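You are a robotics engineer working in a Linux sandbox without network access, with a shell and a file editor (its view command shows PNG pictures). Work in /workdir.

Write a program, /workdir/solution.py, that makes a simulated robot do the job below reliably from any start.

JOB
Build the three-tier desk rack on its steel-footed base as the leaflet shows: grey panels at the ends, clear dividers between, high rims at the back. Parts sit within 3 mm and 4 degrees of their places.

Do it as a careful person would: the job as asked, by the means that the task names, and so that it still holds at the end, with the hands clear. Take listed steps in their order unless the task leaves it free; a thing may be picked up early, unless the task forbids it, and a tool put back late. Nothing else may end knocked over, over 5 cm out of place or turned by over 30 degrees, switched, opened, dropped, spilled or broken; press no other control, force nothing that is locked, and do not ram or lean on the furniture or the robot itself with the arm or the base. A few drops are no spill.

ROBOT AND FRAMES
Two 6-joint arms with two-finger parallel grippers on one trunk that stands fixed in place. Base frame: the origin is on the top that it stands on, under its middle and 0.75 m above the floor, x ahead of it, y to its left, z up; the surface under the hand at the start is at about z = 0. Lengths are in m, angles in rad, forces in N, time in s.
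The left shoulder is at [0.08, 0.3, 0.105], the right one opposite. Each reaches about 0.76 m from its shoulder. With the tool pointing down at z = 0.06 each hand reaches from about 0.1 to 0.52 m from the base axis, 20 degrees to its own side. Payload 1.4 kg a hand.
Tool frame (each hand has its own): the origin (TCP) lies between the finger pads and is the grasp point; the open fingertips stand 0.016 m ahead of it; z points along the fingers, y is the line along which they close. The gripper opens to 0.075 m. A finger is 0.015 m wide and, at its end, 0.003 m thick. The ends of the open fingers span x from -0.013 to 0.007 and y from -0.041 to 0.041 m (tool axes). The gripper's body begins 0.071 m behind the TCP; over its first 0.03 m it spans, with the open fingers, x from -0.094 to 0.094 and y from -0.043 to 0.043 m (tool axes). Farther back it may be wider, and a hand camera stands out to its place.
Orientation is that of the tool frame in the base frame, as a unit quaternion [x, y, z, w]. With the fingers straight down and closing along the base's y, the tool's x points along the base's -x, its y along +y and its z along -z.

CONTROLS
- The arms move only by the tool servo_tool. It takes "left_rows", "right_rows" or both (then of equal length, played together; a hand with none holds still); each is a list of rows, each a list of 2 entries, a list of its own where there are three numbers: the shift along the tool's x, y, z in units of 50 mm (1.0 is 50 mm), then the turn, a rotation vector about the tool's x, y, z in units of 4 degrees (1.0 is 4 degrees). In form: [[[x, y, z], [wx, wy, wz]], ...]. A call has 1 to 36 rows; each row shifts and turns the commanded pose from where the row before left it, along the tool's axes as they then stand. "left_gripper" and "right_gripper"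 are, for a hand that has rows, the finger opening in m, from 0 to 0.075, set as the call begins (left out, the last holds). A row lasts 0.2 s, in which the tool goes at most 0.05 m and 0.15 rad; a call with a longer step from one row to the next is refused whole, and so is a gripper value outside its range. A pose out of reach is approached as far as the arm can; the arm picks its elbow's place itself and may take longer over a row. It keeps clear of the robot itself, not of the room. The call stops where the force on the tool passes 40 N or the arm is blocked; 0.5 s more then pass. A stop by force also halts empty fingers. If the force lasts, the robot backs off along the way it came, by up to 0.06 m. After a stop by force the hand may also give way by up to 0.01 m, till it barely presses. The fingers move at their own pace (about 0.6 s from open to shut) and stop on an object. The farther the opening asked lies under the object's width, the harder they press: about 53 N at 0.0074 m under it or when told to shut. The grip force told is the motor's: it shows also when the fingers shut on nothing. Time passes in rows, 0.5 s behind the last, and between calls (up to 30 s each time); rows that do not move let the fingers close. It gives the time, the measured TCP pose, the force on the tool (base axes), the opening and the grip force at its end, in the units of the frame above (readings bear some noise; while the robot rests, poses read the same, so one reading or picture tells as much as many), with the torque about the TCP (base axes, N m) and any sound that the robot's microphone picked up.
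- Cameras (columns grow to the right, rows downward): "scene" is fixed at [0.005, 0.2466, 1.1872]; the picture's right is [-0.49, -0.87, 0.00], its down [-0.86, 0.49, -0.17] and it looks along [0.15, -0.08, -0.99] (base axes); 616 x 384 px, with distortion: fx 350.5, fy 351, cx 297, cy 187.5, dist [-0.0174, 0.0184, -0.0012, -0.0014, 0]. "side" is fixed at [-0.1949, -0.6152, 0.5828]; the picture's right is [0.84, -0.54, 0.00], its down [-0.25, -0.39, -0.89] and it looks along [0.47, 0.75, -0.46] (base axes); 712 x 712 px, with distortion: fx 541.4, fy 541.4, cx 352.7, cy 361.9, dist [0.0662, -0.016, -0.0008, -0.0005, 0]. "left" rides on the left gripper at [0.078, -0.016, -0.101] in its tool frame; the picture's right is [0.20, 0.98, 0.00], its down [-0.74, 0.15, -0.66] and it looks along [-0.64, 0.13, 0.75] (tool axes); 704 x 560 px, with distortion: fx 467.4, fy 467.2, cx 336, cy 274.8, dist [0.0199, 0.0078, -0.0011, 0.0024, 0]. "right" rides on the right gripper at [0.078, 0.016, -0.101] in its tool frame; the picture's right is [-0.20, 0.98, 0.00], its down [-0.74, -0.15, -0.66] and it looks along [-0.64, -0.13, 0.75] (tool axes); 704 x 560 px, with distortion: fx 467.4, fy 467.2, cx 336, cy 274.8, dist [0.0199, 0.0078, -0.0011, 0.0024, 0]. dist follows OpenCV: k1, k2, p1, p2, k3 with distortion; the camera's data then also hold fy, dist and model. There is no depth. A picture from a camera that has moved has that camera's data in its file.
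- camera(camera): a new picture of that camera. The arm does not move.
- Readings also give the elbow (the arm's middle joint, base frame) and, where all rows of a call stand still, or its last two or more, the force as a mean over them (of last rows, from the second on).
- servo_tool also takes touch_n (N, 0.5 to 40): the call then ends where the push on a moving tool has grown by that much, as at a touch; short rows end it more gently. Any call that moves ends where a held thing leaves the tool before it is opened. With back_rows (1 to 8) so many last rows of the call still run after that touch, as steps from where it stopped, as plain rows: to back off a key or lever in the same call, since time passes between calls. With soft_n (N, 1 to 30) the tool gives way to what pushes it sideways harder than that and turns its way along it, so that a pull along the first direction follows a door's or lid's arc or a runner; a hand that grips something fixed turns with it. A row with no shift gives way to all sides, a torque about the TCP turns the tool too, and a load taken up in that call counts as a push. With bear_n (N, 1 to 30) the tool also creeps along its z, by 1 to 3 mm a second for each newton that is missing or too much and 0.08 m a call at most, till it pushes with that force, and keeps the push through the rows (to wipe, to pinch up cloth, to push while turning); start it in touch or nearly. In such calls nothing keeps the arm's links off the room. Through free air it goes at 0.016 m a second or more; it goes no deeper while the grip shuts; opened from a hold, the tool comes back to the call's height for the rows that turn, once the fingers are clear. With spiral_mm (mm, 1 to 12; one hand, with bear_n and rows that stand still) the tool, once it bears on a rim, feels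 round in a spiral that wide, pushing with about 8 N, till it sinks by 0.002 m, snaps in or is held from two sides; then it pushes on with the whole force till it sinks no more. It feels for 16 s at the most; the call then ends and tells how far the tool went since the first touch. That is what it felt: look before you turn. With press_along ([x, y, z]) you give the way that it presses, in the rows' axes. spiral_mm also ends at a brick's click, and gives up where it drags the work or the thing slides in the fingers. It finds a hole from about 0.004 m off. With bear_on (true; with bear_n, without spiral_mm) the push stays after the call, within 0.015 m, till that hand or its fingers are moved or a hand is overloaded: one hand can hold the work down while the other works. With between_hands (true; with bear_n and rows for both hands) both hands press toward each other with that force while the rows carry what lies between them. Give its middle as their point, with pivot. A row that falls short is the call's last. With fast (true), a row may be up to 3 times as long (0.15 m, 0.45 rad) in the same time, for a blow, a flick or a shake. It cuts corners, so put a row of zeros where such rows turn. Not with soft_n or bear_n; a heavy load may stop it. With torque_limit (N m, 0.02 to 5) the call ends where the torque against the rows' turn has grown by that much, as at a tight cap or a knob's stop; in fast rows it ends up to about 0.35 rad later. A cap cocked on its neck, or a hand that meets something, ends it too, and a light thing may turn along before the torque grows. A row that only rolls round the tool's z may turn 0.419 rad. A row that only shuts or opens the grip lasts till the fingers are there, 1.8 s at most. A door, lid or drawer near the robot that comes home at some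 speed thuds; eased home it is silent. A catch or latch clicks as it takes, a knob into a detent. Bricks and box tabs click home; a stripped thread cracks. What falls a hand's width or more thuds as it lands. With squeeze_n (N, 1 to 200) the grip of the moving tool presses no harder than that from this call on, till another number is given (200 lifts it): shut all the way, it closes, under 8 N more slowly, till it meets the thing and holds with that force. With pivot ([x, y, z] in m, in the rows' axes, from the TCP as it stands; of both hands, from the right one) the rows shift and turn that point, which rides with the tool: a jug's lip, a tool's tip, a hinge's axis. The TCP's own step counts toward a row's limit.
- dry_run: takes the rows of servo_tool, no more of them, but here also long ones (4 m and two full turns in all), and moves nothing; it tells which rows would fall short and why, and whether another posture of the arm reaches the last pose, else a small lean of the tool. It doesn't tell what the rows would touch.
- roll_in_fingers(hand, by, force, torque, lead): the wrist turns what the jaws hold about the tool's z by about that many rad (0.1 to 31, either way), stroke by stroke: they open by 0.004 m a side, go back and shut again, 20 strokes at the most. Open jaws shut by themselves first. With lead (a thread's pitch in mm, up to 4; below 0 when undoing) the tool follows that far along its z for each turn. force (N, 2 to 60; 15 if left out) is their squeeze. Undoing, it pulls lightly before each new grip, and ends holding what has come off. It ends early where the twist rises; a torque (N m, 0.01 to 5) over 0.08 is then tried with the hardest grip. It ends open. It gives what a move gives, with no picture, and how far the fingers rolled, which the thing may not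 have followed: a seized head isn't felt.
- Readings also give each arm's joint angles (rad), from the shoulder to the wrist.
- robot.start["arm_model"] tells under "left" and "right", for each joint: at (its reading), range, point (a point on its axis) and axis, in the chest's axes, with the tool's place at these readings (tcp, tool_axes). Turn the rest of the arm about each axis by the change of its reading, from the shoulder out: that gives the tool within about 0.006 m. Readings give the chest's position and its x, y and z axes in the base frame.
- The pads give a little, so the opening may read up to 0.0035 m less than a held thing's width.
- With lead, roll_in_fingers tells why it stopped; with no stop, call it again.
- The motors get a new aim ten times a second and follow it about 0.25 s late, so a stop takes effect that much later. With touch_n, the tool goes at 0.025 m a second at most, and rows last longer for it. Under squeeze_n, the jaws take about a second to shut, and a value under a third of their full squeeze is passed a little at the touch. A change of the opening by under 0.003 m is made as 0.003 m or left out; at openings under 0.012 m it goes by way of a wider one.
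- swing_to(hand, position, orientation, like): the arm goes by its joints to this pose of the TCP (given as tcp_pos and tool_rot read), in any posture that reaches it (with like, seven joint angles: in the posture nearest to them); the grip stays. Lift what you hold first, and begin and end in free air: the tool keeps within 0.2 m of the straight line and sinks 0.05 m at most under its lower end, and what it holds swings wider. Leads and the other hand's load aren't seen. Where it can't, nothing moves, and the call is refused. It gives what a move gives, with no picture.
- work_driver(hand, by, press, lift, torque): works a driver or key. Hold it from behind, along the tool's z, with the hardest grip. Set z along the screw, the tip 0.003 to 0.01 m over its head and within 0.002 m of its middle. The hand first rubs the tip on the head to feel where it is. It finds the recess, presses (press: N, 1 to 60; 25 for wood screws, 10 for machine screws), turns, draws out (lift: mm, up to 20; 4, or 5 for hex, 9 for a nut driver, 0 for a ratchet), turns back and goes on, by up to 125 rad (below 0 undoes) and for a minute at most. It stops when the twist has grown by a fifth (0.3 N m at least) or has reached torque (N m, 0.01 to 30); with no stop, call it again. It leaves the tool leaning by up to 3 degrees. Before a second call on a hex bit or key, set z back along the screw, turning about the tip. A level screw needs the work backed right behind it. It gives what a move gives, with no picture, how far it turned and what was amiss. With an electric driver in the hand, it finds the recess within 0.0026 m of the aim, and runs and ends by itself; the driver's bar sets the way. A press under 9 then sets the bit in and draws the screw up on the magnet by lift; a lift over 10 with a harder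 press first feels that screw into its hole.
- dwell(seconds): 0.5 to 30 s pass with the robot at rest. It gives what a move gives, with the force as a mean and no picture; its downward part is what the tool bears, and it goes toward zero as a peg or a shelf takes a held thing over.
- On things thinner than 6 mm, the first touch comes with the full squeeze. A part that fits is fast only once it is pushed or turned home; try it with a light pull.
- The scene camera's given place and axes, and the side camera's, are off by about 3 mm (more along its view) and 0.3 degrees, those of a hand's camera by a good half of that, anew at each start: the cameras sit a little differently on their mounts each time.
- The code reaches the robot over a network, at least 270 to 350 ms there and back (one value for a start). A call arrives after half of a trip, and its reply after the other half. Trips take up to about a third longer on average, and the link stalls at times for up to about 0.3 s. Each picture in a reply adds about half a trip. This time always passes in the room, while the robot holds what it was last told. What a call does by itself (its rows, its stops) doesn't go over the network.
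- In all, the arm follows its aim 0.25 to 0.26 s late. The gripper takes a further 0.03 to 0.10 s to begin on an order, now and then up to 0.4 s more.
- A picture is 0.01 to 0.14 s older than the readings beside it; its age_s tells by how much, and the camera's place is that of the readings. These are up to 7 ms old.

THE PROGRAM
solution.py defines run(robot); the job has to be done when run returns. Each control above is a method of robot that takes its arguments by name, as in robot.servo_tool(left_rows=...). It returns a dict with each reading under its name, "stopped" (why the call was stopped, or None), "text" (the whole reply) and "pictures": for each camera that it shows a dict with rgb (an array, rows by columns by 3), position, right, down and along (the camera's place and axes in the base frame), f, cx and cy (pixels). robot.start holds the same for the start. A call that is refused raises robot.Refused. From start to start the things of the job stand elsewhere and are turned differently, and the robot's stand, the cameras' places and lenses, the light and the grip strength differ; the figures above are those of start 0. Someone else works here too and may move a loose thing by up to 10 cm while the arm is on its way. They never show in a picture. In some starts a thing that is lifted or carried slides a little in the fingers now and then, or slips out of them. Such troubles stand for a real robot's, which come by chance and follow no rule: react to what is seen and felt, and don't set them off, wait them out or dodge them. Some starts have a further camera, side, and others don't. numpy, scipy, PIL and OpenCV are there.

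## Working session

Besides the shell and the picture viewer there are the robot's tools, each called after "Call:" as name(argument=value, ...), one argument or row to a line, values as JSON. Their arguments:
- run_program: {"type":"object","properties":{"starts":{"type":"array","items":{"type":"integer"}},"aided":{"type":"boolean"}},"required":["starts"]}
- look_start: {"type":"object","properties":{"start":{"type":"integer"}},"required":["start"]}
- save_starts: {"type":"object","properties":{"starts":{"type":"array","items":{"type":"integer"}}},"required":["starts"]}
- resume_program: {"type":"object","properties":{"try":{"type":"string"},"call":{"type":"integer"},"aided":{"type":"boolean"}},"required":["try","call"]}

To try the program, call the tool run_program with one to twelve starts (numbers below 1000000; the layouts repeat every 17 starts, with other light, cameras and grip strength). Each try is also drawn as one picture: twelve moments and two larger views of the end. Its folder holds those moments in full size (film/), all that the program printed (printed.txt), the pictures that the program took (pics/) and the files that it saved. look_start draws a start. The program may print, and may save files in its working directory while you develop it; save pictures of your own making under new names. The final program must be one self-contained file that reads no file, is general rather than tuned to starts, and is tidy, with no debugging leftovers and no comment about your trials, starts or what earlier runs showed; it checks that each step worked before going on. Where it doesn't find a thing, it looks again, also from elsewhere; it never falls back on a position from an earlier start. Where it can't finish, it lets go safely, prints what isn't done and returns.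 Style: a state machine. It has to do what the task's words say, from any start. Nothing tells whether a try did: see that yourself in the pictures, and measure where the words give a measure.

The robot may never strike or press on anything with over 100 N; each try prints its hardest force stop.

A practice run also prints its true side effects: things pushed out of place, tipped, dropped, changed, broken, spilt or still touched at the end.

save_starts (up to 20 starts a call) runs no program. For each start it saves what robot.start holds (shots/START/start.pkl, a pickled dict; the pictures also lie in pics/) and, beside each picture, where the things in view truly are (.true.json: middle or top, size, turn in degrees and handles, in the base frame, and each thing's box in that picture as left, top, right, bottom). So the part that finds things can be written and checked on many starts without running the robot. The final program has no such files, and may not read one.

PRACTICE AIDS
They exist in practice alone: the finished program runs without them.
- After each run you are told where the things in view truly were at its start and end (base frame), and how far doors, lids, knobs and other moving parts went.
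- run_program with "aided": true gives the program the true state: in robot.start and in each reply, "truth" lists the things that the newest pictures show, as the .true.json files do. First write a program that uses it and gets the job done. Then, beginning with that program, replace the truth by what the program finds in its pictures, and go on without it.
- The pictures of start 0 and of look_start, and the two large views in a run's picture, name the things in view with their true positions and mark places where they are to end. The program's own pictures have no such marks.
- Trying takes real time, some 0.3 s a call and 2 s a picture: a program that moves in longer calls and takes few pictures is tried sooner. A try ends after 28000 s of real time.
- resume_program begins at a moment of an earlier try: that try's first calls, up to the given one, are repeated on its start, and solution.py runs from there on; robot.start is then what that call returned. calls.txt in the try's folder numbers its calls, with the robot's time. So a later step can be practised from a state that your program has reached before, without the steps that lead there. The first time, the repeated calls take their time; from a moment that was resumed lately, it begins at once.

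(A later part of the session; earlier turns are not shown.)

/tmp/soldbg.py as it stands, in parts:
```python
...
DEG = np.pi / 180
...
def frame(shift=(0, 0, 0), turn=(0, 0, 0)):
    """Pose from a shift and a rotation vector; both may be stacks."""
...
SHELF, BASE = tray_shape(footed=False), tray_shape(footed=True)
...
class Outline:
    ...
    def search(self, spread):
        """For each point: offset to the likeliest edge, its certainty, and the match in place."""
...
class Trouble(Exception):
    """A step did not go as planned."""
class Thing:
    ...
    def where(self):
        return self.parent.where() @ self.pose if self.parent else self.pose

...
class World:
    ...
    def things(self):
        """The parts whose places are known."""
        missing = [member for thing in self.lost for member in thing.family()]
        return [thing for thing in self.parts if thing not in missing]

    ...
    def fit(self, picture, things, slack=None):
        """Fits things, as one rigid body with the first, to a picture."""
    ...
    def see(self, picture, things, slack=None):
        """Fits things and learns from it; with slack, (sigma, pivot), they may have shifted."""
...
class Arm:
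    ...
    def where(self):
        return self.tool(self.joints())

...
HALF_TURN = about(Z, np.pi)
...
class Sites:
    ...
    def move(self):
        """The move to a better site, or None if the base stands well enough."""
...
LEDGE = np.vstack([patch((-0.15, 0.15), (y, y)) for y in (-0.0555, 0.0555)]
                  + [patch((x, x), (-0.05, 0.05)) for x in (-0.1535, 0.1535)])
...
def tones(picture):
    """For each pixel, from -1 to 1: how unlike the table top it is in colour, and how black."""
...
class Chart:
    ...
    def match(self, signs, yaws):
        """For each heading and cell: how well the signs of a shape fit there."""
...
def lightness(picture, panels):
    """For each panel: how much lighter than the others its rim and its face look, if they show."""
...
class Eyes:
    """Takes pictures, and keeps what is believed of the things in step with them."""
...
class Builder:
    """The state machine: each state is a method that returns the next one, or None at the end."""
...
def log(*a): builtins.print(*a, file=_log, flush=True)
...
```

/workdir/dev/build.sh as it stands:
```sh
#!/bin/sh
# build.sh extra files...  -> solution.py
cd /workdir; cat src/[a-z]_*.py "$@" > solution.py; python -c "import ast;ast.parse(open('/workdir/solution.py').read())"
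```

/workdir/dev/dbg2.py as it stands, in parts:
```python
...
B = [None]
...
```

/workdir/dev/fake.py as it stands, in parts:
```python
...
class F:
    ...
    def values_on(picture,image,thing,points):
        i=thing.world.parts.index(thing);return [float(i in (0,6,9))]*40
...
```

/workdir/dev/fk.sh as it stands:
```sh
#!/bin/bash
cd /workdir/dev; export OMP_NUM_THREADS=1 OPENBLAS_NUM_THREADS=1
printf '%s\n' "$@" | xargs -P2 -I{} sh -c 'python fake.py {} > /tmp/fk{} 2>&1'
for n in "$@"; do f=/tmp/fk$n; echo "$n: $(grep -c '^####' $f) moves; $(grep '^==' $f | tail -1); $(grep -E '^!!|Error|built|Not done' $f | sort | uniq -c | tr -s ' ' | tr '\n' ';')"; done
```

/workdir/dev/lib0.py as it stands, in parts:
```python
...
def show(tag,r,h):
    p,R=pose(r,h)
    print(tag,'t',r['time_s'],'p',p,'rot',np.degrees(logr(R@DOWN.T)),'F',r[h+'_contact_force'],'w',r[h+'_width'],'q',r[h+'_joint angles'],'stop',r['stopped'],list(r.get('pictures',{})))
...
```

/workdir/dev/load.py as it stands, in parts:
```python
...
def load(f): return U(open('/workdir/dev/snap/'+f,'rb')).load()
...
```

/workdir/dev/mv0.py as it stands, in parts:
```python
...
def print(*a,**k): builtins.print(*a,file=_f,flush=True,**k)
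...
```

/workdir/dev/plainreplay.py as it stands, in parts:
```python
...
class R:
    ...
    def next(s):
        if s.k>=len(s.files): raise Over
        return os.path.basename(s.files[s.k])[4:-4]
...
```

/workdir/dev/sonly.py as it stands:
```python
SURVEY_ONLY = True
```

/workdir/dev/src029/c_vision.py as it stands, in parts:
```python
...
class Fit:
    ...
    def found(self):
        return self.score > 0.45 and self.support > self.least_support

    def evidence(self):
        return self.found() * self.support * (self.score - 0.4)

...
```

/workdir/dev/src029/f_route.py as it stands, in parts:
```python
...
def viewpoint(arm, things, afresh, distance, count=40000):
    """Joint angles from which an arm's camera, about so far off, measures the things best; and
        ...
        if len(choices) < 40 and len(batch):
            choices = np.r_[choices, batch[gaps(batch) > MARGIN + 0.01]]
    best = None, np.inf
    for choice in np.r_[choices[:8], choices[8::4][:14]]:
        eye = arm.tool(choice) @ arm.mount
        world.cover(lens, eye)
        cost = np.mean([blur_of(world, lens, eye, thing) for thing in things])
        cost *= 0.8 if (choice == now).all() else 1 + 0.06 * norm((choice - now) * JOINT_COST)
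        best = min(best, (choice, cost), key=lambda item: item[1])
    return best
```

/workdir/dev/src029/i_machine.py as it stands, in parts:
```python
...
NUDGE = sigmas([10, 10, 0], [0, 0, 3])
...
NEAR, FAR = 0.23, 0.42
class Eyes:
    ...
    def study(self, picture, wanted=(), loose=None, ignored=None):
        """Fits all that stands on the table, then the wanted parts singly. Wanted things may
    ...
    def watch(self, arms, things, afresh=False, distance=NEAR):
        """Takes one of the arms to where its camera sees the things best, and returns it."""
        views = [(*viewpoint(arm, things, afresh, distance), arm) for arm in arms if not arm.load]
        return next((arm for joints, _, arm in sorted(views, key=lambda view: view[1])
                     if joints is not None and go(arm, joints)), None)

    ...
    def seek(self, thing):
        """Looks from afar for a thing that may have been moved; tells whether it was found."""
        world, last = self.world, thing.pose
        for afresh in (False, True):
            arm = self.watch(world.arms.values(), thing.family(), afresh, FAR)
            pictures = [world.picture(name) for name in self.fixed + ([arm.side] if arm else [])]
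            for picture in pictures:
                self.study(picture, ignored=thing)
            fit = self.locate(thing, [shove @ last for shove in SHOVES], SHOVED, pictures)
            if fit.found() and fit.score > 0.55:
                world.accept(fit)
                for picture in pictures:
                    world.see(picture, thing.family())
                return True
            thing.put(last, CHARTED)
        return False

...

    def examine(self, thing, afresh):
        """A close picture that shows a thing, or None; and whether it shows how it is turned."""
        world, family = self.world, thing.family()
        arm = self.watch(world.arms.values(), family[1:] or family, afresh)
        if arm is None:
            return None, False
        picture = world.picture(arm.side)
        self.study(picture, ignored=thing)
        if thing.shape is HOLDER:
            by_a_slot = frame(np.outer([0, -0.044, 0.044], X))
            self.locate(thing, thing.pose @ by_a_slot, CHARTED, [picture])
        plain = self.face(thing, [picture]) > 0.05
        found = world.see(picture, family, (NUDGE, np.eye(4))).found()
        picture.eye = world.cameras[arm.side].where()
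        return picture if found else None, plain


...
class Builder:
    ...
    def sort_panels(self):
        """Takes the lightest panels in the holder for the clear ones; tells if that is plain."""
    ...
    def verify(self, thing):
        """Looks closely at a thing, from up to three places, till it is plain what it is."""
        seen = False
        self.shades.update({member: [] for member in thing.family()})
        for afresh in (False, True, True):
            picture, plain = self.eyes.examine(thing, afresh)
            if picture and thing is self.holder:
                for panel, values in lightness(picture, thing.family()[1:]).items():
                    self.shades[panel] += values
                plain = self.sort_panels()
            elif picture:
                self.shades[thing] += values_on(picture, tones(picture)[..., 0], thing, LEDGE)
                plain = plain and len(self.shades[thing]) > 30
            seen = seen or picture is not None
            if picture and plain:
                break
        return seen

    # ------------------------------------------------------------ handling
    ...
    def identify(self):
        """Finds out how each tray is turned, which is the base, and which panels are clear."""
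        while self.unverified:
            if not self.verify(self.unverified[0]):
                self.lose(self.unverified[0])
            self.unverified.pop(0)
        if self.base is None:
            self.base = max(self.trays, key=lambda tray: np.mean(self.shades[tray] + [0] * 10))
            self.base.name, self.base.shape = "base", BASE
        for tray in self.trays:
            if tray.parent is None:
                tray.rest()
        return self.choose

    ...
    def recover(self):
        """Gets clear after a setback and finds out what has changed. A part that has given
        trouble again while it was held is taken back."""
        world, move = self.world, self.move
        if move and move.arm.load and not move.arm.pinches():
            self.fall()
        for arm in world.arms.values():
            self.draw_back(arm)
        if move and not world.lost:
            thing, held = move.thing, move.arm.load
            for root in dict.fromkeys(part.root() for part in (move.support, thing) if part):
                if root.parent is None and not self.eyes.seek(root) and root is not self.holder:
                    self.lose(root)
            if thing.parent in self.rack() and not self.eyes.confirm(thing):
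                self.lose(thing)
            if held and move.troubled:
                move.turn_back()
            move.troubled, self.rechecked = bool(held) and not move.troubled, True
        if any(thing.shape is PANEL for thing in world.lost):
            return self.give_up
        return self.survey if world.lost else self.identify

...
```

```bash
cd /workdir; python3 - <<'EOF'
import glob,re,numpy as np
rows=[]
for f in sorted(sum([glob.glob('runs/%s_start*/log.txt'%r) for r in '016 017 018 019 022 028'.split()],[])):
    L=open(f).read().split('\n');st='';seq=[]
    for i,l in enumerate(L):
        if l.startswith('== '): st=l.split()[1]
        if st=='identify' and 'face margin' in l:
            j=i+1;sc=[]
            while ' fit ' in L[j] or '~~' in L[j]:
                m=re.search(r'fit \S+\s+(\S+).*score (\S+) sup\s+(\d+)',L[j])
                if m: sc.append((float(m[2]),int(m[3]),m[1]))
                j+=1
            if sc and sc[0][2]=='holder': seq.append(max(sc)[0])
    rows.append(seq)
print(rows)
EOF
sed -n '/^def blur_of/,/^def viewpoint/p' src/f_route.py; grep -n "watch(\|viewpoint(" src/*.py
```

```text
[[0.7], [0.77], [0.71], [0.72], [0.71], [0.68, 0.03, 0.03, 0.03, 0.05, 0.04, 0.05, 0.04, 0.03, 0.03, 0.03, 0.03, 0.04, 0.03, 0.02, 0.05, 0.04, 0.03, 0.04, 0.03, 0.08, 0.03, 0.03, 0.06, 0.03, 0.03, 0.04, 0.03], [0.76], [0.77], [0.69], [0.7], [0.68], [0.72], [0.73], [0.76], [0.74], [0.72], [0.79], [0.83], [0.73], [0.72], [0.72], [0.71], [0.69], [0.73], [0.63], [0.77], [0.72], [0.69], [], [0.74], [0.08, 0.03, 0.08, 0.74], [0.65], [0.71], [0.75], [0.77], [0.76], [0.78], [0.75], [0.74], [0.73], [0.75], [0.69]]
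def blur_of(world, picture, eye, thing):
    """How far off a thing's corners might still be after a picture from that pose."""
    outline = Outline(picture, *world.staging(eye, [thing]))
    jacobian = outline.jacobian()
    covariance = inv(jacobian.T * outline.weight @ jacobian / 4 + np.diag(sigmas(4, 3) ** -2.0))
    rates = [adjoint(frame(-corner))[:3] for corner in thing.corners()]
    return np.sqrt(np.mean([np.trace(rate @ covariance @ rate.T) for rate in rates]))


def viewpoint(arm, things, afresh, distance, count=40000):
src/f_route.py:248:def viewpoint(arm, things, afresh, distance, count=40000):
src/i_machine.py:45:    def watch(self, arms, things, afresh=False, distance=NEAR):
src/i_machine.py:47:        views = [(*viewpoint(arm, things, afresh, distance), arm) for arm in arms if not arm.load]
src/i_machine.py:54:            arm = self.watch(self.world.arms.values(), [thing], afresh)
src/i_machine.py:88:            arm = self.watch(world.arms.values(), thing.family(), afresh, FAR)
src/i_machine.py:142:        arm = self.watch(world.arms.values(), family[1:] or family, afresh)
src/i_machine.py:397:        if self.world.doubt(thing, arm).max() > 0.008 and self.eyes.watch([arm], [thing]):
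src/i_machine.py:447:        if self.eyes.watch([arm.other], [support, thing], self.tries > 1):
```

```bash
cd /workdir; python3 - <<'EOF'
def sub(p,*pairs):
    s=open(p).read()
    for a,b in pairs:
        assert s.count(a)==1,a
        s=s.replace(a,b)
    open(p,'w').write(s)
sub('src/c_vision.py',('''    def evidence(self):
''','''    def sure(self):
        return self.found() and self.score > 0.55

    def evidence(self):
'''))
sub('src/f_route.py',('''def viewpoint(arm, things, afresh, distance, count=40000):
    """Joint angles from which an arm's camera, about so far off, measures the things best; and
    their cost. `afresh` asks for another place than the present one."""
''','''def viewpoint(arm, things, afresh, distance, marks, count=40000):
    """Joint angles from which an arm's camera, about so far off, measures the things best; and
    their cost. `afresh` asks for another place than the present one, and `marks`, if given,
    are points of the first thing, of which many should show."""
'''),('''        best = min(best, (choice, cost), key=lambda item: item[1])
    return best
''','''        if marks is not None and len(values_on(lens, lens.log, things[0], marks)) < 60:
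            cost *= 4
        best = min(best, (choice, cost), key=lambda item: item[1])
    return best
'''))
sub('src/i_machine.py',('''    def watch(self, arms, things, afresh=False, distance=NEAR):
''','''    def watch(self, arms, things, afresh=False, distance=NEAR, marks=None):
'''),('''        views = [(*viewpoint(arm, things, afresh, distance), arm) for arm in arms if not arm.load]
''','''        views = [(*viewpoint(arm, things, afresh, distance, marks), arm)
                 for arm in arms if not arm.load]
'''),('if fit.found() and fit.score > 0.55:','if fit.sure():'),
('''    def examine(self, thing, afresh):
        """A close picture that shows a thing, or None; and whether it shows how it is turned."""
        world, family = self.world, thing.family()
        arm = self.watch(world.arms.values(), family[1:] or family, afresh)
        if arm is None:
            return None, False
        picture = world.picture(arm.side)
        self.study(picture, ignored=thing)
''','''    def examine(self, thing, picture):
        """Whether a close picture shows a thing, and whether it is plain how that is turned."""
        self.study(picture, ignored=thing)
'''),('''        found = world.see(picture, family, (NUDGE, np.eye(4))).found()
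        picture.eye = world.cameras[arm.side].where()
        return picture if found else None, plain
''','''        seen = self.world.see(picture, thing.family(), (NUDGE, np.eye(4))).sure()
        picture.eye = self.world.cameras[picture.name].where()
        return seen, plain
'''),('''        """Looks closely at a thing, from up to three places, till it is plain what it is."""
        seen = False
        self.shades.update({member: [] for member in thing.family()})
        for afresh in (False, True, True):
            picture, plain = self.eyes.examine(thing, afresh)
            if picture and thing is self.holder:
                for panel, values in lightness(picture, thing.family()[1:]).items():
                    self.shades[panel] += values
                plain = self.sort_panels()
            elif picture:
                self.shades[thing] += values_on(picture, tones(picture)[..., 0], thing, LEDGE)
                plain = plain and len(self.shades[thing]) > 30
            seen = seen or picture is not None
            if picture and plain:
                break
        return seen
''','''        """Looks closely at a thing, from up to three places, till it is plain what it is; tells
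        whether the last picture showed it."""
        seen, family, arms = False, thing.family(), self.world.arms.values()
        ledge = None if self.base or thing is self.holder else LEDGE
        self.shades.update({member: [] for member in family})
        for afresh in (False, True, True):
            arm = self.eyes.watch(arms, family[1:] or family, afresh, marks=ledge)
            if arm is None:
                continue
            picture = self.world.picture(arm.side)
            seen, plain = self.eyes.examine(thing, picture)
            if seen and thing is self.holder:
                for panel, values in lightness(picture, family[1:]).items():
                    self.shades[panel] += values
                plain = self.sort_panels()
            elif seen and ledge is not None:
                self.shades[thing] += values_on(picture, tones(picture)[..., 0], thing, ledge)
                plain = plain and len(self.shades[thing]) > 30
            if seen and plain:
                break
        return seen

    def name_base(self):
        """The base is the tray whose steel foot stands out around it as a ledge."""
        steel = {tray: np.mean(self.shades[tray] + [0] * 10) for tray in self.trays}
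        second, first = sorted(steel, key=steel.get)[-2:]
        if steel[first] < steel[second] + 0.6:
            self.unverified += [first, second]
            raise Trouble("it is not clear which tray is the base")
        self.base, first.name, first.shape = first, "base", BASE
'''),('''            self.base = max(self.trays, key=lambda tray: np.mean(self.shades[tray] + [0] * 10))
            self.base.name, self.base.shape = "base", BASE
''','''            self.name_base()
'''),('''        """Gets clear after a setback and finds out what has changed. A part that has given
        trouble again while it was held is taken back."""
''','''        """Gets clear after a setback and finds out what has changed. A part that has given
        trouble again is looked at closely or, if it is held, taken back."""
'''),('''            if held and move.troubled:
''','''            if thing.parent is None and self.rechecked and thing not in self.unverified:
                self.unverified.append(thing)
            if held and move.troubled:
'''))
EOF
sed -n '/def recover/,/def give_up/p' src/i_machine.py; sed -n '30,80p' dev/fake.py
```

```text
    def recover(self):
        """Gets clear after a setback and finds out what has changed. A part that has given
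        trouble again is looked at closely or, if it is held, taken back."""
        world, move = self.world, self.move
        if move and move.arm.load and not move.arm.pinches():
            self.fall()
        for arm in world.arms.values():
            self.draw_back(arm)
        if move and not world.lost:
            thing, held = move.thing, move.arm.load
            for root in dict.fromkeys(part.root() for part in (move.support, thing) if part):
                if root.parent is None and not self.eyes.seek(root) and root is not self.holder:
                    self.lose(root)
            if thing.parent in self.rack() and not self.eyes.confirm(thing):
                self.lose(thing)
            if thing.parent is None and self.rechecked and thing not in self.unverified:
                self.unverified.append(thing)
            if held and move.troubled:
                move.turn_back()
            move.troubled, self.rechecked = bool(held) and not move.troubled, True
        if any(thing.shape is PANEL for thing in world.lost):
            return self.give_up
        return self.survey if world.lost else self.identify

    def give_up(self):
if __name__=='__main__':
    draw=lambda *a:None
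    class Fit:
        def __init__(s,picture,parts,guess,covariance,screens,rng):
            o=Outline(picture,parts,guess,screens);J=o.jacobian();s.pose=s.guess=guess;s.prior=inv(covariance);s.expected=o.weight.sum();s.least_support=20;s.support=.8*s.expected;s.score=.8*(s.expected>8);s.information=J.T*o.weight@J/8
        def found(s): return s.support>20
        def missing(s): return False
        def evidence(s): return s.support
    def chart(self,wanted,*a):
        w=World(self.world.robot);base,shelves,holder,panels=from_truth(w,w.robot.start['truth']);self.world.lost=[];b=B[0]
        for t,u in zip(b.trays+[b.holder,b.leaflet],[base]+shelves+[holder,w.parts[3]]): t.put(u.pose,CHARTED)
    Eyes.place=chart;Chart.add=lambda *a:0;Chart.table_top=lambda s,p:np.array(list(itertools.product(*zip(p.min(0)-[.05,0],p.max(0)+[0,.05]))));Eyes.face=lambda *a:1
    def values_on(picture,image,thing,points):
        i=thing.world.parts.index(thing);return [float(i in (0,6,9))]*40
    run(F(sys.argv[1]))
```

```bash
cd /workdir; sed -i 's/        def missing(s): return False/        def missing(s): return False\n        def sure(s): return s.found()/' dev/fake.py; cat > dev/shove.py <<'EOF'
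# development only: the belief of one tray is shoved before or after its first close look
_rng = np.random.default_rng(); MODE = int(_rng.integers(3)); WHICH = int(_rng.integers(3)); DONE = []
_examine = Eyes.examine
def shove(thing):
    a = _rng.choice([0, np.pi, _rng.uniform(0, 6.3)]); r = _rng.uniform(.05, .1); DONE.append(1)
    thing.pose = thing.pose @ frame([r * np.cos(a), r * np.sin(a), 0], _rng.normal(0, 3 * DEG) * Z); log("!! INJECTED shove", MODE, round(r, 3), round(a / DEG))
def examine(self, thing, picture):
    mine = thing is B[0].trays[WHICH] and not DONE
    if mine and MODE == 0: shove(thing)
    seen, plain = _examine(self, thing, picture); log("   examined", thing.name, seen, plain)
    if mine and MODE == 1: shove(thing); plain = False
    return seen, plain
Eyes.examine = examine
EOF
dev/build.sh dev/dbg.py dev/dbg2.py; awk 'length>100' src/*.py; timeout 570 dev/fk.sh 3 5; dev/build.sh dev/dbg.py dev/dbg2.py dev/sonly.py dev/shove.py
```

```text
3: 9 moves; == finish  #271 t498 real 51;  1 The rack is built.;
5: 10 moves; == finish  #293 t569 real 63;  1 The rack is built.;
```

Call:
run_program(
  starts=[326,340,341,342,343,344,345,347,348,349,350,351],
  aided=true,
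)

```text
start 326: the program ran to its end; ended at 236 s after 58 calls; force stops 0; side effects: none; picture: runs/032_start326/film.png
truly, at the start (base frame, m): rack base middle [0.295, 0.242, 0.029], turned 136.0 degrees; grey end panel middle [0.293, 0.035, 0.055], turned -90.0 degrees; clear rack divider middle [0.293, -0.009, 0.055], turned -90.0 degrees; grey end panel middle [0.293, -0.053, 0.055], turned -90.0 degrees; black rack shelf middle [0.152, 0.574, 0.025], turned -45.0 degrees; grey end panel middle [0.293, -0.097, 0.055], turned -90.0 degrees; clear rack divider middle [0.293, -0.141, 0.055], turned -90.0 degrees; grey end panel middle [0.293, -0.185, 0.055], turned -90.0 degrees; black rack shelf middle [0.429, 0.627, 0.025], turned -104.0 degrees; leaflet middle [0.584, -0.049, 0.133], turned -94.0 degrees
truly, at the end (base frame, m): rack base middle [0.295, 0.242, 0.029], turned 136.0 degrees; grey end panel middle [0.293, 0.035, 0.055], turned -90.0 degrees; clear rack divider middle [0.293, -0.009, 0.055], turned -90.0 degrees; grey end panel middle [0.293, -0.053, 0.055], turned -90.0 degrees; black rack shelf middle [0.152, 0.574, 0.025], turned -45.0 degrees; grey end panel middle [0.293, -0.097, 0.055], turned -90.0 degrees; clear rack divider middle [0.293, -0.141, 0.055], turned -90.0 degrees; grey end panel middle [0.293, -0.185, 0.055], turned -90.0 degrees; black rack shelf middle [0.429, 0.627, 0.025], turned -104.0 degrees; leaflet middle [0.584, -0.049, 0.133], turned -94.0 degrees
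Setback in identify: the shelf is not where it should be

start 340: the simulator could not run this start; take another

start 341: the program ran to its end; ended at 251 s after 59 calls; force stops 0; side effects: none; picture: runs/032_start341/film.png
truly, at the start (base frame, m): rack base middle [0.213, 0.114, 0.029], turned -79.0 degrees; grey end panel middle [0.243, -0.115, 0.055], turned -90.0 degrees; clear rack divider middle [0.243, -0.159, 0.055], turned -90.0 degrees; grey end panel middle [0.243, -0.203, 0.055], turned -90.0 degrees; black rack shelf middle [0.156, 0.528, 0.025], turned -83.0 degrees; grey end panel middle [0.243, -0.247, 0.055], turned -90.0 degrees; clear rack divider middle [0.243, -0.291, 0.055], turned -90.0 degrees; grey end panel middle [0.243, -0.335, 0.055], turned -90.0 degrees; black rack shelf middle [0.467, 0.403, 0.025], turned -91.0 degrees; leaflet middle [0.53, -0.067, 0.133], turned -101.0 degrees
truly, at the end (base frame, m): rack base middle [0.213, 0.114, 0.029], turned -79.0 degrees; grey end panel middle [0.243, -0.115, 0.055], turned -90.0 degrees; clear rack divider middle [0.243, -0.159, 0.055], turned -90.0 degrees; grey end panel middle [0.243, -0.203, 0.055], turned -90.0 degrees; black rack shelf middle [0.156, 0.528, 0.025], turned -83.0 degrees; grey end panel middle [0.243, -0.247, 0.055], turned -90.0 degrees; clear rack divider middle [0.243, -0.291, 0.055], turned -90.0 degrees; grey end panel middle [0.243, -0.335, 0.055], turned -90.0 degrees; black rack shelf middle [0.467, 0.403, 0.025], turned -91.0 degrees; leaflet middle [0.53, -0.067, 0.133], turned -101.0 degrees
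Setback in identify: the shelf is not where it should be

start 342: the program ran to its end; ended at 227 s after 58 calls; force stops 0; side effects: none; picture: runs/032_start342/film.png
truly, at the start (base frame, m): rack base middle [0.233, 0.358, 0.029], turned -84.0 degrees; grey end panel middle [0.293, 0.135, 0.055], turned -90.0 degrees; clear rack divider middle [0.293, 0.091, 0.055], turned -90.0 degrees; grey end panel middle [0.293, 0.047, 0.055], turned -90.0 degrees; black rack shelf middle [0.184, 0.707, 0.025], turned -76.0 degrees; grey end panel middle [0.293, 0.003, 0.055], turned -90.0 degrees; clear rack divider middle [0.293, -0.041, 0.055], turned -90.0 degrees; grey end panel middle [0.293, -0.085, 0.055], turned -90.0 degrees; black rack shelf middle [0.544, 0.551, 0.025], turned -142.0 degrees; leaflet middle [0.627, 0.13, 0.133], turned -90.0 degrees
truly, at the end (base frame, m): rack base middle [0.233, 0.358, 0.029], turned -84.0 degrees; grey end panel middle [0.293, 0.135, 0.055], turned -90.0 degrees; clear rack divider middle [0.293, 0.091, 0.055], turned -90.0 degrees; grey end panel middle [0.293, 0.047, 0.055], turned -90.0 degrees; black rack shelf middle [0.184, 0.707, 0.025], turned -76.0 degrees; grey end panel middle [0.293, 0.003, 0.055], turned -90.0 degrees; clear rack divider middle [0.293, -0.041, 0.055], turned -90.0 degrees; grey end panel middle [0.293, -0.085, 0.055], turned -90.0 degrees; black rack shelf middle [0.544, 0.551, 0.025], turned -142.0 degrees; leaflet middle [0.627, 0.13, 0.133], turned -90.0 degrees
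Setback in identify: the shelf is not where it should be

start 343: the program ran to its end; ended at 236 s after 58 calls; force stops 0; side effects: none; picture: runs/032_start343/film.png
truly, at the start (base frame, m): rack base middle [0.295, 0.242, 0.029], turned 136.0 degrees; grey end panel middle [0.293, 0.035, 0.055], turned -90.0 degrees; clear rack divider middle [0.293, -0.009, 0.055], turned -90.0 degrees; grey end panel middle [0.293, -0.053, 0.055], turned -90.0 degrees; black rack shelf middle [0.152, 0.574, 0.025], turned -45.0 degrees; grey end panel middle [0.293, -0.097, 0.055], turned -90.0 degrees; clear rack divider middle [0.293, -0.141, 0.055], turned -90.0 degrees; grey end panel middle [0.293, -0.185, 0.055], turned -90.0 degrees; black rack shelf middle [0.429, 0.627, 0.025], turned -104.0 degrees; leaflet middle [0.584, -0.049, 0.133], turned -94.0 degrees
truly, at the end (base frame, m): rack base middle [0.295, 0.242, 0.029], turned 136.0 degrees; grey end panel middle [0.293, 0.035, 0.055], turned -90.0 degrees; clear rack divider middle [0.293, -0.009, 0.055], turned -90.0 degrees; grey end panel middle [0.293, -0.053, 0.055], turned -90.0 degrees; black rack shelf middle [0.152, 0.574, 0.025], turned -45.0 degrees; grey end panel middle [0.293, -0.097, 0.055], turned -90.0 degrees; clear rack divider middle [0.293, -0.141, 0.055], turned -90.0 degrees; grey end panel middle [0.293, -0.185, 0.055], turned -90.0 degrees; black rack shelf middle [0.429, 0.627, 0.025], turned -104.0 degrees; leaflet middle [0.584, -0.049, 0.133], turned -94.0 degrees
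Setback in identify: the shelf is not where it should be

start 344: the program ran to its end; ended at 150 s after 34 calls; force stops 0; side effects: none; picture: runs/032_start344/film.png
truly, at the start (base frame, m): rack base middle [0.243, 0.134, 0.029], turned -70.0 degrees; grey end panel middle [0.243, -0.115, 0.055], turned -90.0 degrees; clear rack divider middle [0.243, -0.159, 0.055], turned -90.0 degrees; grey end panel middle [0.243, -0.203, 0.055], turned -90.0 degrees; black rack shelf middle [0.162, 0.561, 0.025], turned 132.0 degrees; grey end panel middle [0.243, -0.247, 0.055], turned -90.0 degrees; clear rack divider middle [0.243, -0.291, 0.055], turned -90.0 degrees; grey end panel middle [0.243, -0.335, 0.055], turned -90.0 degrees; black rack shelf middle [0.475, 0.388, 0.025], turned 88.0 degrees; leaflet middle [0.517, -0.102, 0.133], turned -94.0 degrees
truly, at the end (base frame, m): rack base middle [0.287, 0.091, 0.029], turned -70.0 degrees; grey end panel middle [0.243, -0.115, 0.055], turned -90.0 degrees; clear rack divider middle [0.243, -0.159, 0.055], turned -90.0 degrees; grey end panel middle [0.243, -0.203, 0.055], turned -90.0 degrees; black rack shelf middle [0.162, 0.561, 0.025], turned 132.0 degrees; grey end panel middle [0.243, -0.247, 0.055], turned -90.0 degrees; clear rack divider middle [0.243, -0.291, 0.055], turned -90.0 degrees; grey end panel middle [0.243, -0.335, 0.055], turned -90.0 degrees; black rack shelf middle [0.475, 0.388, 0.025], turned 88.0 degrees; leaflet middle [0.517, -0.102, 0.133], turned -94.0 degrees

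start 345: the program ran to its end; ended at 339 s after 86 calls; force stops 0; side effects: none; picture: runs/032_start345/film.png
truly, at the start (base frame, m): rack base middle [0.25, 0.034, 0.029], turned 82.0 degrees; grey end panel middle [0.293, -0.165, 0.055], turned -90.0 degrees; clear rack divider middle [0.293, -0.209, 0.055], turned -90.0 degrees; grey end panel middle [0.293, -0.253, 0.055], turned -90.0 degrees; black rack shelf middle [0.185, 0.385, 0.025], turned -91.0 degrees; grey end panel middle [0.293, -0.297, 0.055], turned -90.0 degrees; clear rack divider middle [0.293, -0.341, 0.055], turned -90.0 degrees; grey end panel middle [0.293, -0.385, 0.055], turned -90.0 degrees; black rack shelf middle [0.482, 0.365, 0.025], turned 87.0 degrees; leaflet middle [0.539, -0.212, 0.133], turned -85.0 degrees
truly, at the end (base frame, m): rack base middle [0.25, 0.034, 0.029], turned 82.0 degrees; grey end panel middle [0.293, -0.165, 0.055], turned -90.0 degrees; clear rack divider middle [0.293, -0.209, 0.055], turned -90.0 degrees; grey end panel middle [0.293, -0.253, 0.055], turned -90.0 degrees; black rack shelf middle [0.185, 0.385, 0.025], turned -91.0 degrees; grey end panel middle [0.293, -0.297, 0.055], turned -90.0 degrees; clear rack divider middle [0.293, -0.341, 0.055], turned -90.0 degrees; grey end panel middle [0.293, -0.385, 0.055], turned -90.0 degrees; black rack shelf middle [0.556, 0.301, 0.025], turned 86.0 degrees; leaflet middle [0.539, -0.212, 0.133], turned -85.0 degrees
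Setback in identify: the shelf is not where it should be
Setback in identify: the shelf is not where it should be

start 347: the program ran to its end; ended at 159 s after 34 calls; force stops 0; side effects: none; picture: runs/032_start347/film.png
truly, at the start (base frame, m): rack base middle [0.262, 0.348, 0.029], turned 73.0 degrees; grey end panel middle [0.293, 0.135, 0.055], turned -90.0 degrees; clear rack divider middle [0.293, 0.091, 0.055], turned -90.0 degrees; grey end panel middle [0.293, 0.047, 0.055], turned -90.0 degrees; black rack shelf middle [0.132, 0.702, 0.025], turned -103.0 degrees; grey end panel middle [0.293, 0.003, 0.055], turned -90.0 degrees; clear rack divider middle [0.293, -0.041, 0.055], turned -90.0 degrees; grey end panel middle [0.293, -0.085, 0.055], turned -90.0 degrees; black rack shelf middle [0.426, 0.724, 0.025], turned -167.0 degrees; leaflet middle [0.57, 0.053, 0.133], turned -102.0 degrees
truly, at the end (base frame, m): rack base middle [0.262, 0.348, 0.029], turned 73.0 degrees; grey end panel middle [0.293, 0.135, 0.055], turned -90.0 degrees; clear rack divider middle [0.293, 0.091, 0.055], turned -90.0 degrees; grey end panel middle [0.293, 0.047, 0.055], turned -90.0 degrees; black rack shelf middle [0.132, 0.702, 0.025], turned -103.0 degrees; grey end panel middle [0.293, 0.003, 0.055], turned -90.0 degrees; clear rack divider middle [0.293, -0.041, 0.055], turned -90.0 degrees; grey end panel middle [0.293, -0.085, 0.055], turned -90.0 degrees; black rack shelf middle [0.426, 0.724, 0.025], turned -167.0 degrees; leaflet middle [0.57, 0.053, 0.133], turned -102.0 degrees

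start 348: the program ran to its end; ended at 155 s after 32 calls; force stops 0; side effects: none; picture: runs/032_start348/film.png
truly, at the start (base frame, m): rack base middle [0.225, 0.201, 0.029], turned 82.0 degrees; grey end panel middle [0.243, -0.065, 0.055], turned -90.0 degrees; clear rack divider middle [0.243, -0.109, 0.055], turned -90.0 degrees; grey end panel middle [0.243, -0.153, 0.055], turned -90.0 degrees; black rack shelf middle [0.162, 0.569, 0.025], turned 79.0 degrees; grey end panel middle [0.243, -0.197, 0.055], turned -90.0 degrees; clear rack divider middle [0.243, -0.241, 0.055], turned -90.0 degrees; grey end panel middle [0.243, -0.285, 0.055], turned -90.0 degrees; black rack shelf middle [0.416, 0.496, 0.025], turned 163.0 degrees; leaflet middle [0.515, -0.176, 0.133], turned -79.0 degrees
truly, at the end (base frame, m): rack base middle [0.225, 0.201, 0.029], turned 82.0 degrees; grey end panel middle [0.243, -0.065, 0.055], turned -90.0 degrees; clear rack divider middle [0.243, -0.109, 0.055], turned -90.0 degrees; grey end panel middle [0.243, -0.153, 0.055], turned -90.0 degrees; black rack shelf middle [0.162, 0.569, 0.025], turned 79.0 degrees; grey end panel middle [0.243, -0.197, 0.055], turned -90.0 degrees; clear rack divider middle [0.243, -0.241, 0.055], turned -90.0 degrees; grey end panel middle [0.243, -0.285, 0.055], turned -90.0 degrees; black rack shelf middle [0.416, 0.496, 0.025], turned 163.0 degrees; leaflet middle [0.515, -0.176, 0.133], turned -79.0 degrees

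start 349: the program ran to its end; ended at 259 s after 58 calls; force stops 0; side effects: none; picture: runs/032_start349/film.png
truly, at the start (base frame, m): rack base middle [0.269, -0.122, 0.029], turned -91.0 degrees; grey end panel middle [0.293, -0.365, 0.055], turned -90.0 degrees; clear rack divider middle [0.293, -0.409, 0.055], turned -90.0 degrees; grey end panel middle [0.293, -0.453, 0.055], turned -90.0 degrees; black rack shelf middle [0.23, 0.251, 0.025], turned 94.0 degrees; grey end panel middle [0.293, -0.497, 0.055], turned -90.0 degrees; clear rack divider middle [0.293, -0.541, 0.055], turned -90.0 degrees; grey end panel middle [0.293, -0.585, 0.055], turned -90.0 degrees; black rack shelf middle [0.524, 0.223, 0.025], turned 49.0 degrees; leaflet middle [0.516, -0.359, 0.133], turned -70.0 degrees
truly, at the end (base frame, m): rack base middle [0.269, -0.122, 0.029], turned -91.0 degrees; grey end panel middle [0.293, -0.365, 0.055], turned -90.0 degrees; clear rack divider middle [0.293, -0.409, 0.055], turned -90.0 degrees; grey end panel middle [0.293, -0.453, 0.055], turned -90.0 degrees; black rack shelf middle [0.23, 0.251, 0.025], turned 94.0 degrees; grey end panel middle [0.293, -0.497, 0.055], turned -90.0 degrees; clear rack divider middle [0.293, -0.541, 0.055], turned -90.0 degrees; grey end panel middle [0.293, -0.585, 0.055], turned -90.0 degrees; black rack shelf middle [0.524, 0.223, 0.025], turned 49.0 degrees; leaflet middle [0.516, -0.359, 0.133], turned -70.0 degrees
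Setback in identify: the shelf is not where it should be

start 350: the program ran to its end; ended at 280 s after 62 calls; force stops 0; side effects: none; picture: runs/032_start350/film.png
truly, at the start (base frame, m): rack base middle [0.219, -0.094, 0.029], turned -177.0 degrees; grey end panel middle [0.293, -0.365, 0.055], turned -90.0 degrees; clear rack divider middle [0.293, -0.409, 0.055], turned -90.0 degrees; grey end panel middle [0.293, -0.453, 0.055], turned -90.0 degrees; black rack shelf middle [0.229, 0.175, 0.025], turned 96.0 degrees; grey end panel middle [0.293, -0.497, 0.055], turned -90.0 degrees; clear rack divider middle [0.293, -0.541, 0.055], turned -90.0 degrees; grey end panel middle [0.293, -0.585, 0.055], turned -90.0 degrees; black rack shelf middle [0.515, 0.083, 0.025], turned 90.0 degrees; leaflet middle [0.505, -0.498, 0.133], turned -100.0 degrees
truly, at the end (base frame, m): rack base middle [0.219, -0.094, 0.029], turned -177.0 degrees; grey end panel middle [0.293, -0.365, 0.055], turned -90.0 degrees; clear rack divider middle [0.293, -0.409, 0.055], turned -90.0 degrees; grey end panel middle [0.293, -0.453, 0.055], turned -90.0 degrees; black rack shelf middle [0.229, 0.175, 0.025], turned 96.0 degrees; grey end panel middle [0.293, -0.497, 0.055], turned -90.0 degrees; clear rack divider middle [0.293, -0.541, 0.055], turned -90.0 degrees; grey end panel middle [0.293, -0.585, 0.055], turned -90.0 degrees; black rack shelf middle [0.515, 0.083, 0.025], turned 90.0 degrees; leaflet middle [0.505, -0.498, 0.133], turned -100.0 degrees
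Setback in identify: the shelf is not where it should be

start 351: the program ran to its end; ended at 158 s after 33 calls; force stops 0; side effects: none; picture: runs/032_start351/film.png
truly, at the start (base frame, m): rack base middle [0.283, 0.21, 0.029], turned -147.0 degrees; grey end panel middle [0.293, 0.035, 0.055], turned -90.0 degrees; clear rack divider middle [0.293, -0.009, 0.055], turned -90.0 degrees; grey end panel middle [0.293, -0.053, 0.055], turned -90.0 degrees; black rack shelf middle [0.147, 0.53, 0.025], turned -29.0 degrees; grey end panel middle [0.293, -0.097, 0.055], turned -90.0 degrees; clear rack divider middle [0.293, -0.141, 0.055], turned -90.0 degrees; grey end panel middle [0.293, -0.185, 0.055], turned -90.0 degrees; black rack shelf middle [0.426, 0.547, 0.025], turned -102.0 degrees; leaflet middle [0.58, -0.06, 0.133], turned -94.0 degrees
truly, at the end (base frame, m): rack base middle [0.283, 0.21, 0.029], turned -147.0 degrees; grey end panel middle [0.293, 0.035, 0.055], turned -90.0 degrees; clear rack divider middle [0.293, -0.009, 0.055], turned -90.0 degrees; grey end panel middle [0.293, -0.053, 0.055], turned -90.0 degrees; black rack shelf middle [0.147, 0.53, 0.025], turned -29.0 degrees; grey end panel middle [0.293, -0.097, 0.055], turned -90.0 degrees; clear rack divider middle [0.293, -0.141, 0.055], turned -90.0 degrees; grey end panel middle [0.293, -0.185, 0.055], turned -90.0 degrees; black rack shelf middle [0.426, 0.547, 0.025], turned -102.0 degrees; leaflet middle [0.58, -0.06, 0.133], turned -94.0 degrees
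```

```bash
cd /workdir; python3 - <<'EOF'
import glob,re,pickle,numpy as np
for f in sorted(glob.glob('runs/032_start*/log.txt')):
    L=open(f).read().split('\n')
    st,rec=pickle.load(open(f[:-7]+'rec.pkl','rb'))
    tr=[t for r in [st]+[x[2] for x in rec] for t in r.get('truth') or [] if t['name'].split()[-1] in('base','shelf')][::-1]
    out=[]
    for l in L:
        m=re.match(r'\s+found (base|shelf) \[(.*?)\] (\S+)',l)
        if m:
            p=np.array(m[2].split(),float);t=next((t for t in tr if np.hypot(*(p[:2]-t['centre'][:2]))<.12),None)
            out.append('%s=%s %.0fmm %.0f°'%(m[1],t['name'].split()[-1],1000*np.hypot(*(p[:2]-t['centre'][:2])),(float(m[3])-t['yaw']+180)%360-180))
    ex=''.join({'True True':'Y','True False':'y','False True':'n','False False':'n'}[' '.join(l.split()[-2:])] if 'examined' in l else '!' if 'INJECTED' in l else '|' if 'TROUBLE' in l else '' for l in L)
    sh=[[x[1:] for x in eval(l.split('shades')[1]) if x[0] in('base','shelf')] for l in L if 'shades' in l]
    print(f[14:17],ex,out,sh)
EOF
```

```text
326 YYY!nn|Yy ['shelf=shelf 5mm -1°', 'shelf=shelf 4mm -0°', 'base=base 5mm -0°'] [[(-1.0, 66), (-1.0, 69), (1.0, 67)]]
341 !nnn|YYYy ['shelf=shelf 2mm -0°', 'shelf=shelf 3mm 0°', 'base=base 1mm -0°'] [[(-1.0, 101), (-1.0, 75), (1.0, 101)]]
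342 Y!nnn|YYy ['shelf=shelf 1mm -0°', 'shelf=shelf 3mm -0°', 'base=base 3mm -1°'] [[(-0.99, 59), (-0.99, 78), (1.0, 73)]]
343 Y!nn|YYYy ['shelf=shelf 8mm -0°', 'shelf=shelf 7mm -0°', 'base=base 7mm -1°'] [[(-0.99, 85), (-0.87, 76), (1.0, 102)]]
344 YYnYy ['shelf=shelf 7mm -0°', 'shelf=shelf 9mm 0°', 'base=base 9mm -0°'] [[(-0.99, 102), (-1.0, 101), (1.0, 73)]]
345 Y!nn|Ynnn|YYy ['shelf=shelf 2mm -0°', 'shelf=shelf 2mm 1°', 'base=base 3mm 1°'] [[(-0.93, 75), (-1.0, 101), (1.0, 75)]]
347 YYYyy ['base=base 5mm 0°', 'shelf=shelf 5mm -0°', 'shelf=shelf 7mm -0°'] [[(1.0, 71), (-1.0, 101), (-0.97, 101)]]
348 YYYy ['shelf=shelf 9mm 0°', 'base=base 9mm 0°', 'shelf=shelf 9mm 0°'] [[(-0.93, 102), (1.0, 51), (-0.41, 90)]]
349 Y!nn|YYYy ['shelf=shelf 5mm 0°', 'shelf=shelf 6mm -0°', 'base=base 7mm 0°'] [[(-1.0, 95), (-1.0, 76), (1.0, 56)]]
350 Y!nnn|YYy ['shelf=shelf 7mm 1°', 'shelf=shelf 7mm -0°', 'base=base 5mm 1°'] [[(-0.78, 101), (-0.49, 75), (1.0, 71)]]
351 YYYy ['shelf=shelf 4mm -0°', 'shelf=shelf 5mm 0°', 'base=base 3mm -0°'] [[(-1.0, 75), (-1.0, 100), (1.0, 75)]]
```

```bash
cd /workdir; cat > dev/flip.py <<'EOF'
# development only: the base's belief is turned half round after it was identified
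FLIPPED = []
_ident = Builder.identify
def identify(self):
    r = _ident(self)
    if not FLIPPED: FLIPPED.append(1); self.base.pose = self.base.pose @ HALF_TURN; log("!! INJECTED flip")
    return r
Builder.identify = identify
_check = Builder.check
def check(self):
    r = _check(self)
    return None if len(self.base.family()) > 1 and self.move is None else r
Builder.check = check
EOF
dev/build.sh dev/dbg.py dev/dbg2.py dev/flip.py
```

```text
(no output)
```

Call:
run_program(
  starts=[326,341],
  aided=true,
)

```text
start 326: the program ran to its end; ended at 407 s after 103 calls; force stops 0; side effects: none; picture: runs/033_start326/film.png
truly, at the start (base frame, m): rack base middle [0.295, 0.242, 0.029], turned 136.0 degrees; grey end panel middle [0.293, 0.035, 0.055], turned -90.0 degrees; clear rack divider middle [0.293, -0.009, 0.055], turned -90.0 degrees; grey end panel middle [0.293, -0.053, 0.055], turned -90.0 degrees; black rack shelf middle [0.152, 0.574, 0.025], turned -45.0 degrees; grey end panel middle [0.293, -0.097, 0.055], turned -90.0 degrees; clear rack divider middle [0.293, -0.141, 0.055], turned -90.0 degrees; grey end panel middle [0.293, -0.185, 0.055], turned -90.0 degrees; black rack shelf middle [0.429, 0.627, 0.025], turned -104.0 degrees; leaflet middle [0.584, -0.049, 0.133], turned -94.0 degrees
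truly, at the end (base frame, m): rack base middle [0.299, 0.189, 0.029], turned 142.0 degrees; grey end panel middle [0.201, 0.266, 0.069], turned -38.0 degrees; clear rack divider middle [0.293, -0.009, 0.055], turned -90.0 degrees; grey end panel middle [0.293, -0.053, 0.055], turned -90.0 degrees; black rack shelf middle [0.152, 0.574, 0.025], turned -45.0 degrees; grey end panel middle [0.293, -0.097, 0.055], turned -90.0 degrees; clear rack divider middle [0.293, -0.141, 0.055], turned -90.0 degrees; grey end panel middle [0.293, -0.185, 0.055], turned -90.0 degrees; black rack shelf middle [0.429, 0.627, 0.025], turned -104.0 degrees; leaflet middle [0.584, -0.049, 0.133], turned -94.0 degrees
Setback in approach: the base is not where it was
Setback in grasp: the fingers missed the base

start 341: the program ran to its end; ended at 484 s after 107 calls; force stops 0; side effects: none; picture: runs/033_start341/film.png
truly, at the start (base frame, m): rack base middle [0.213, 0.114, 0.029], turned -79.0 degrees; grey end panel middle [0.243, -0.115, 0.055], turned -90.0 degrees; clear rack divider middle [0.243, -0.159, 0.055], turned -90.0 degrees; grey end panel middle [0.243, -0.203, 0.055], turned -90.0 degrees; black rack shelf middle [0.156, 0.528, 0.025], turned -83.0 degrees; grey end panel middle [0.243, -0.247, 0.055], turned -90.0 degrees; clear rack divider middle [0.243, -0.291, 0.055], turned -90.0 degrees; grey end panel middle [0.243, -0.335, 0.055], turned -90.0 degrees; black rack shelf middle [0.467, 0.403, 0.025], turned -91.0 degrees; leaflet middle [0.53, -0.067, 0.133], turned -101.0 degrees
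truly, at the end (base frame, m): rack base middle [0.232, 0.049, 0.029], turned 142.0 degrees; grey end panel middle [0.243, -0.115, 0.055], turned -90.0 degrees; clear rack divider middle [0.243, -0.159, 0.055], turned -90.0 degrees; grey end panel middle [0.243, -0.203, 0.055], turned -90.0 degrees; black rack shelf middle [0.156, 0.528, 0.025], turned -83.0 degrees; grey end panel middle [0.243, -0.247, 0.055], turned -90.0 degrees; clear rack divider middle [0.243, -0.291, 0.055], turned -90.0 degrees; grey end panel middle [0.329, -0.028, 0.069], turned -38.0 degrees; black rack shelf middle [0.467, 0.403, 0.025], turned -91.0 degrees; leaflet middle [0.53, -0.067, 0.133], turned -101.0 degrees
Setback in approach: it is not clear just where the base is
Setback in approach: it is not clear just where the base is
```

```bash
cd /workdir; dev/build.sh; rm -rf dev/src034; cp -r src dev/src034; md5sum solution.py; awk 'length>100' solution.py | wc -l; grep -nE "open\(|pickle|truth|import os" solution.py | head; python3 -m pyflakes solution.py 2>&1 | head -5
```

```text
187d06628077af296a37a7ff8573f331  solution.py
0
python3.13: No module named pyflakes
```

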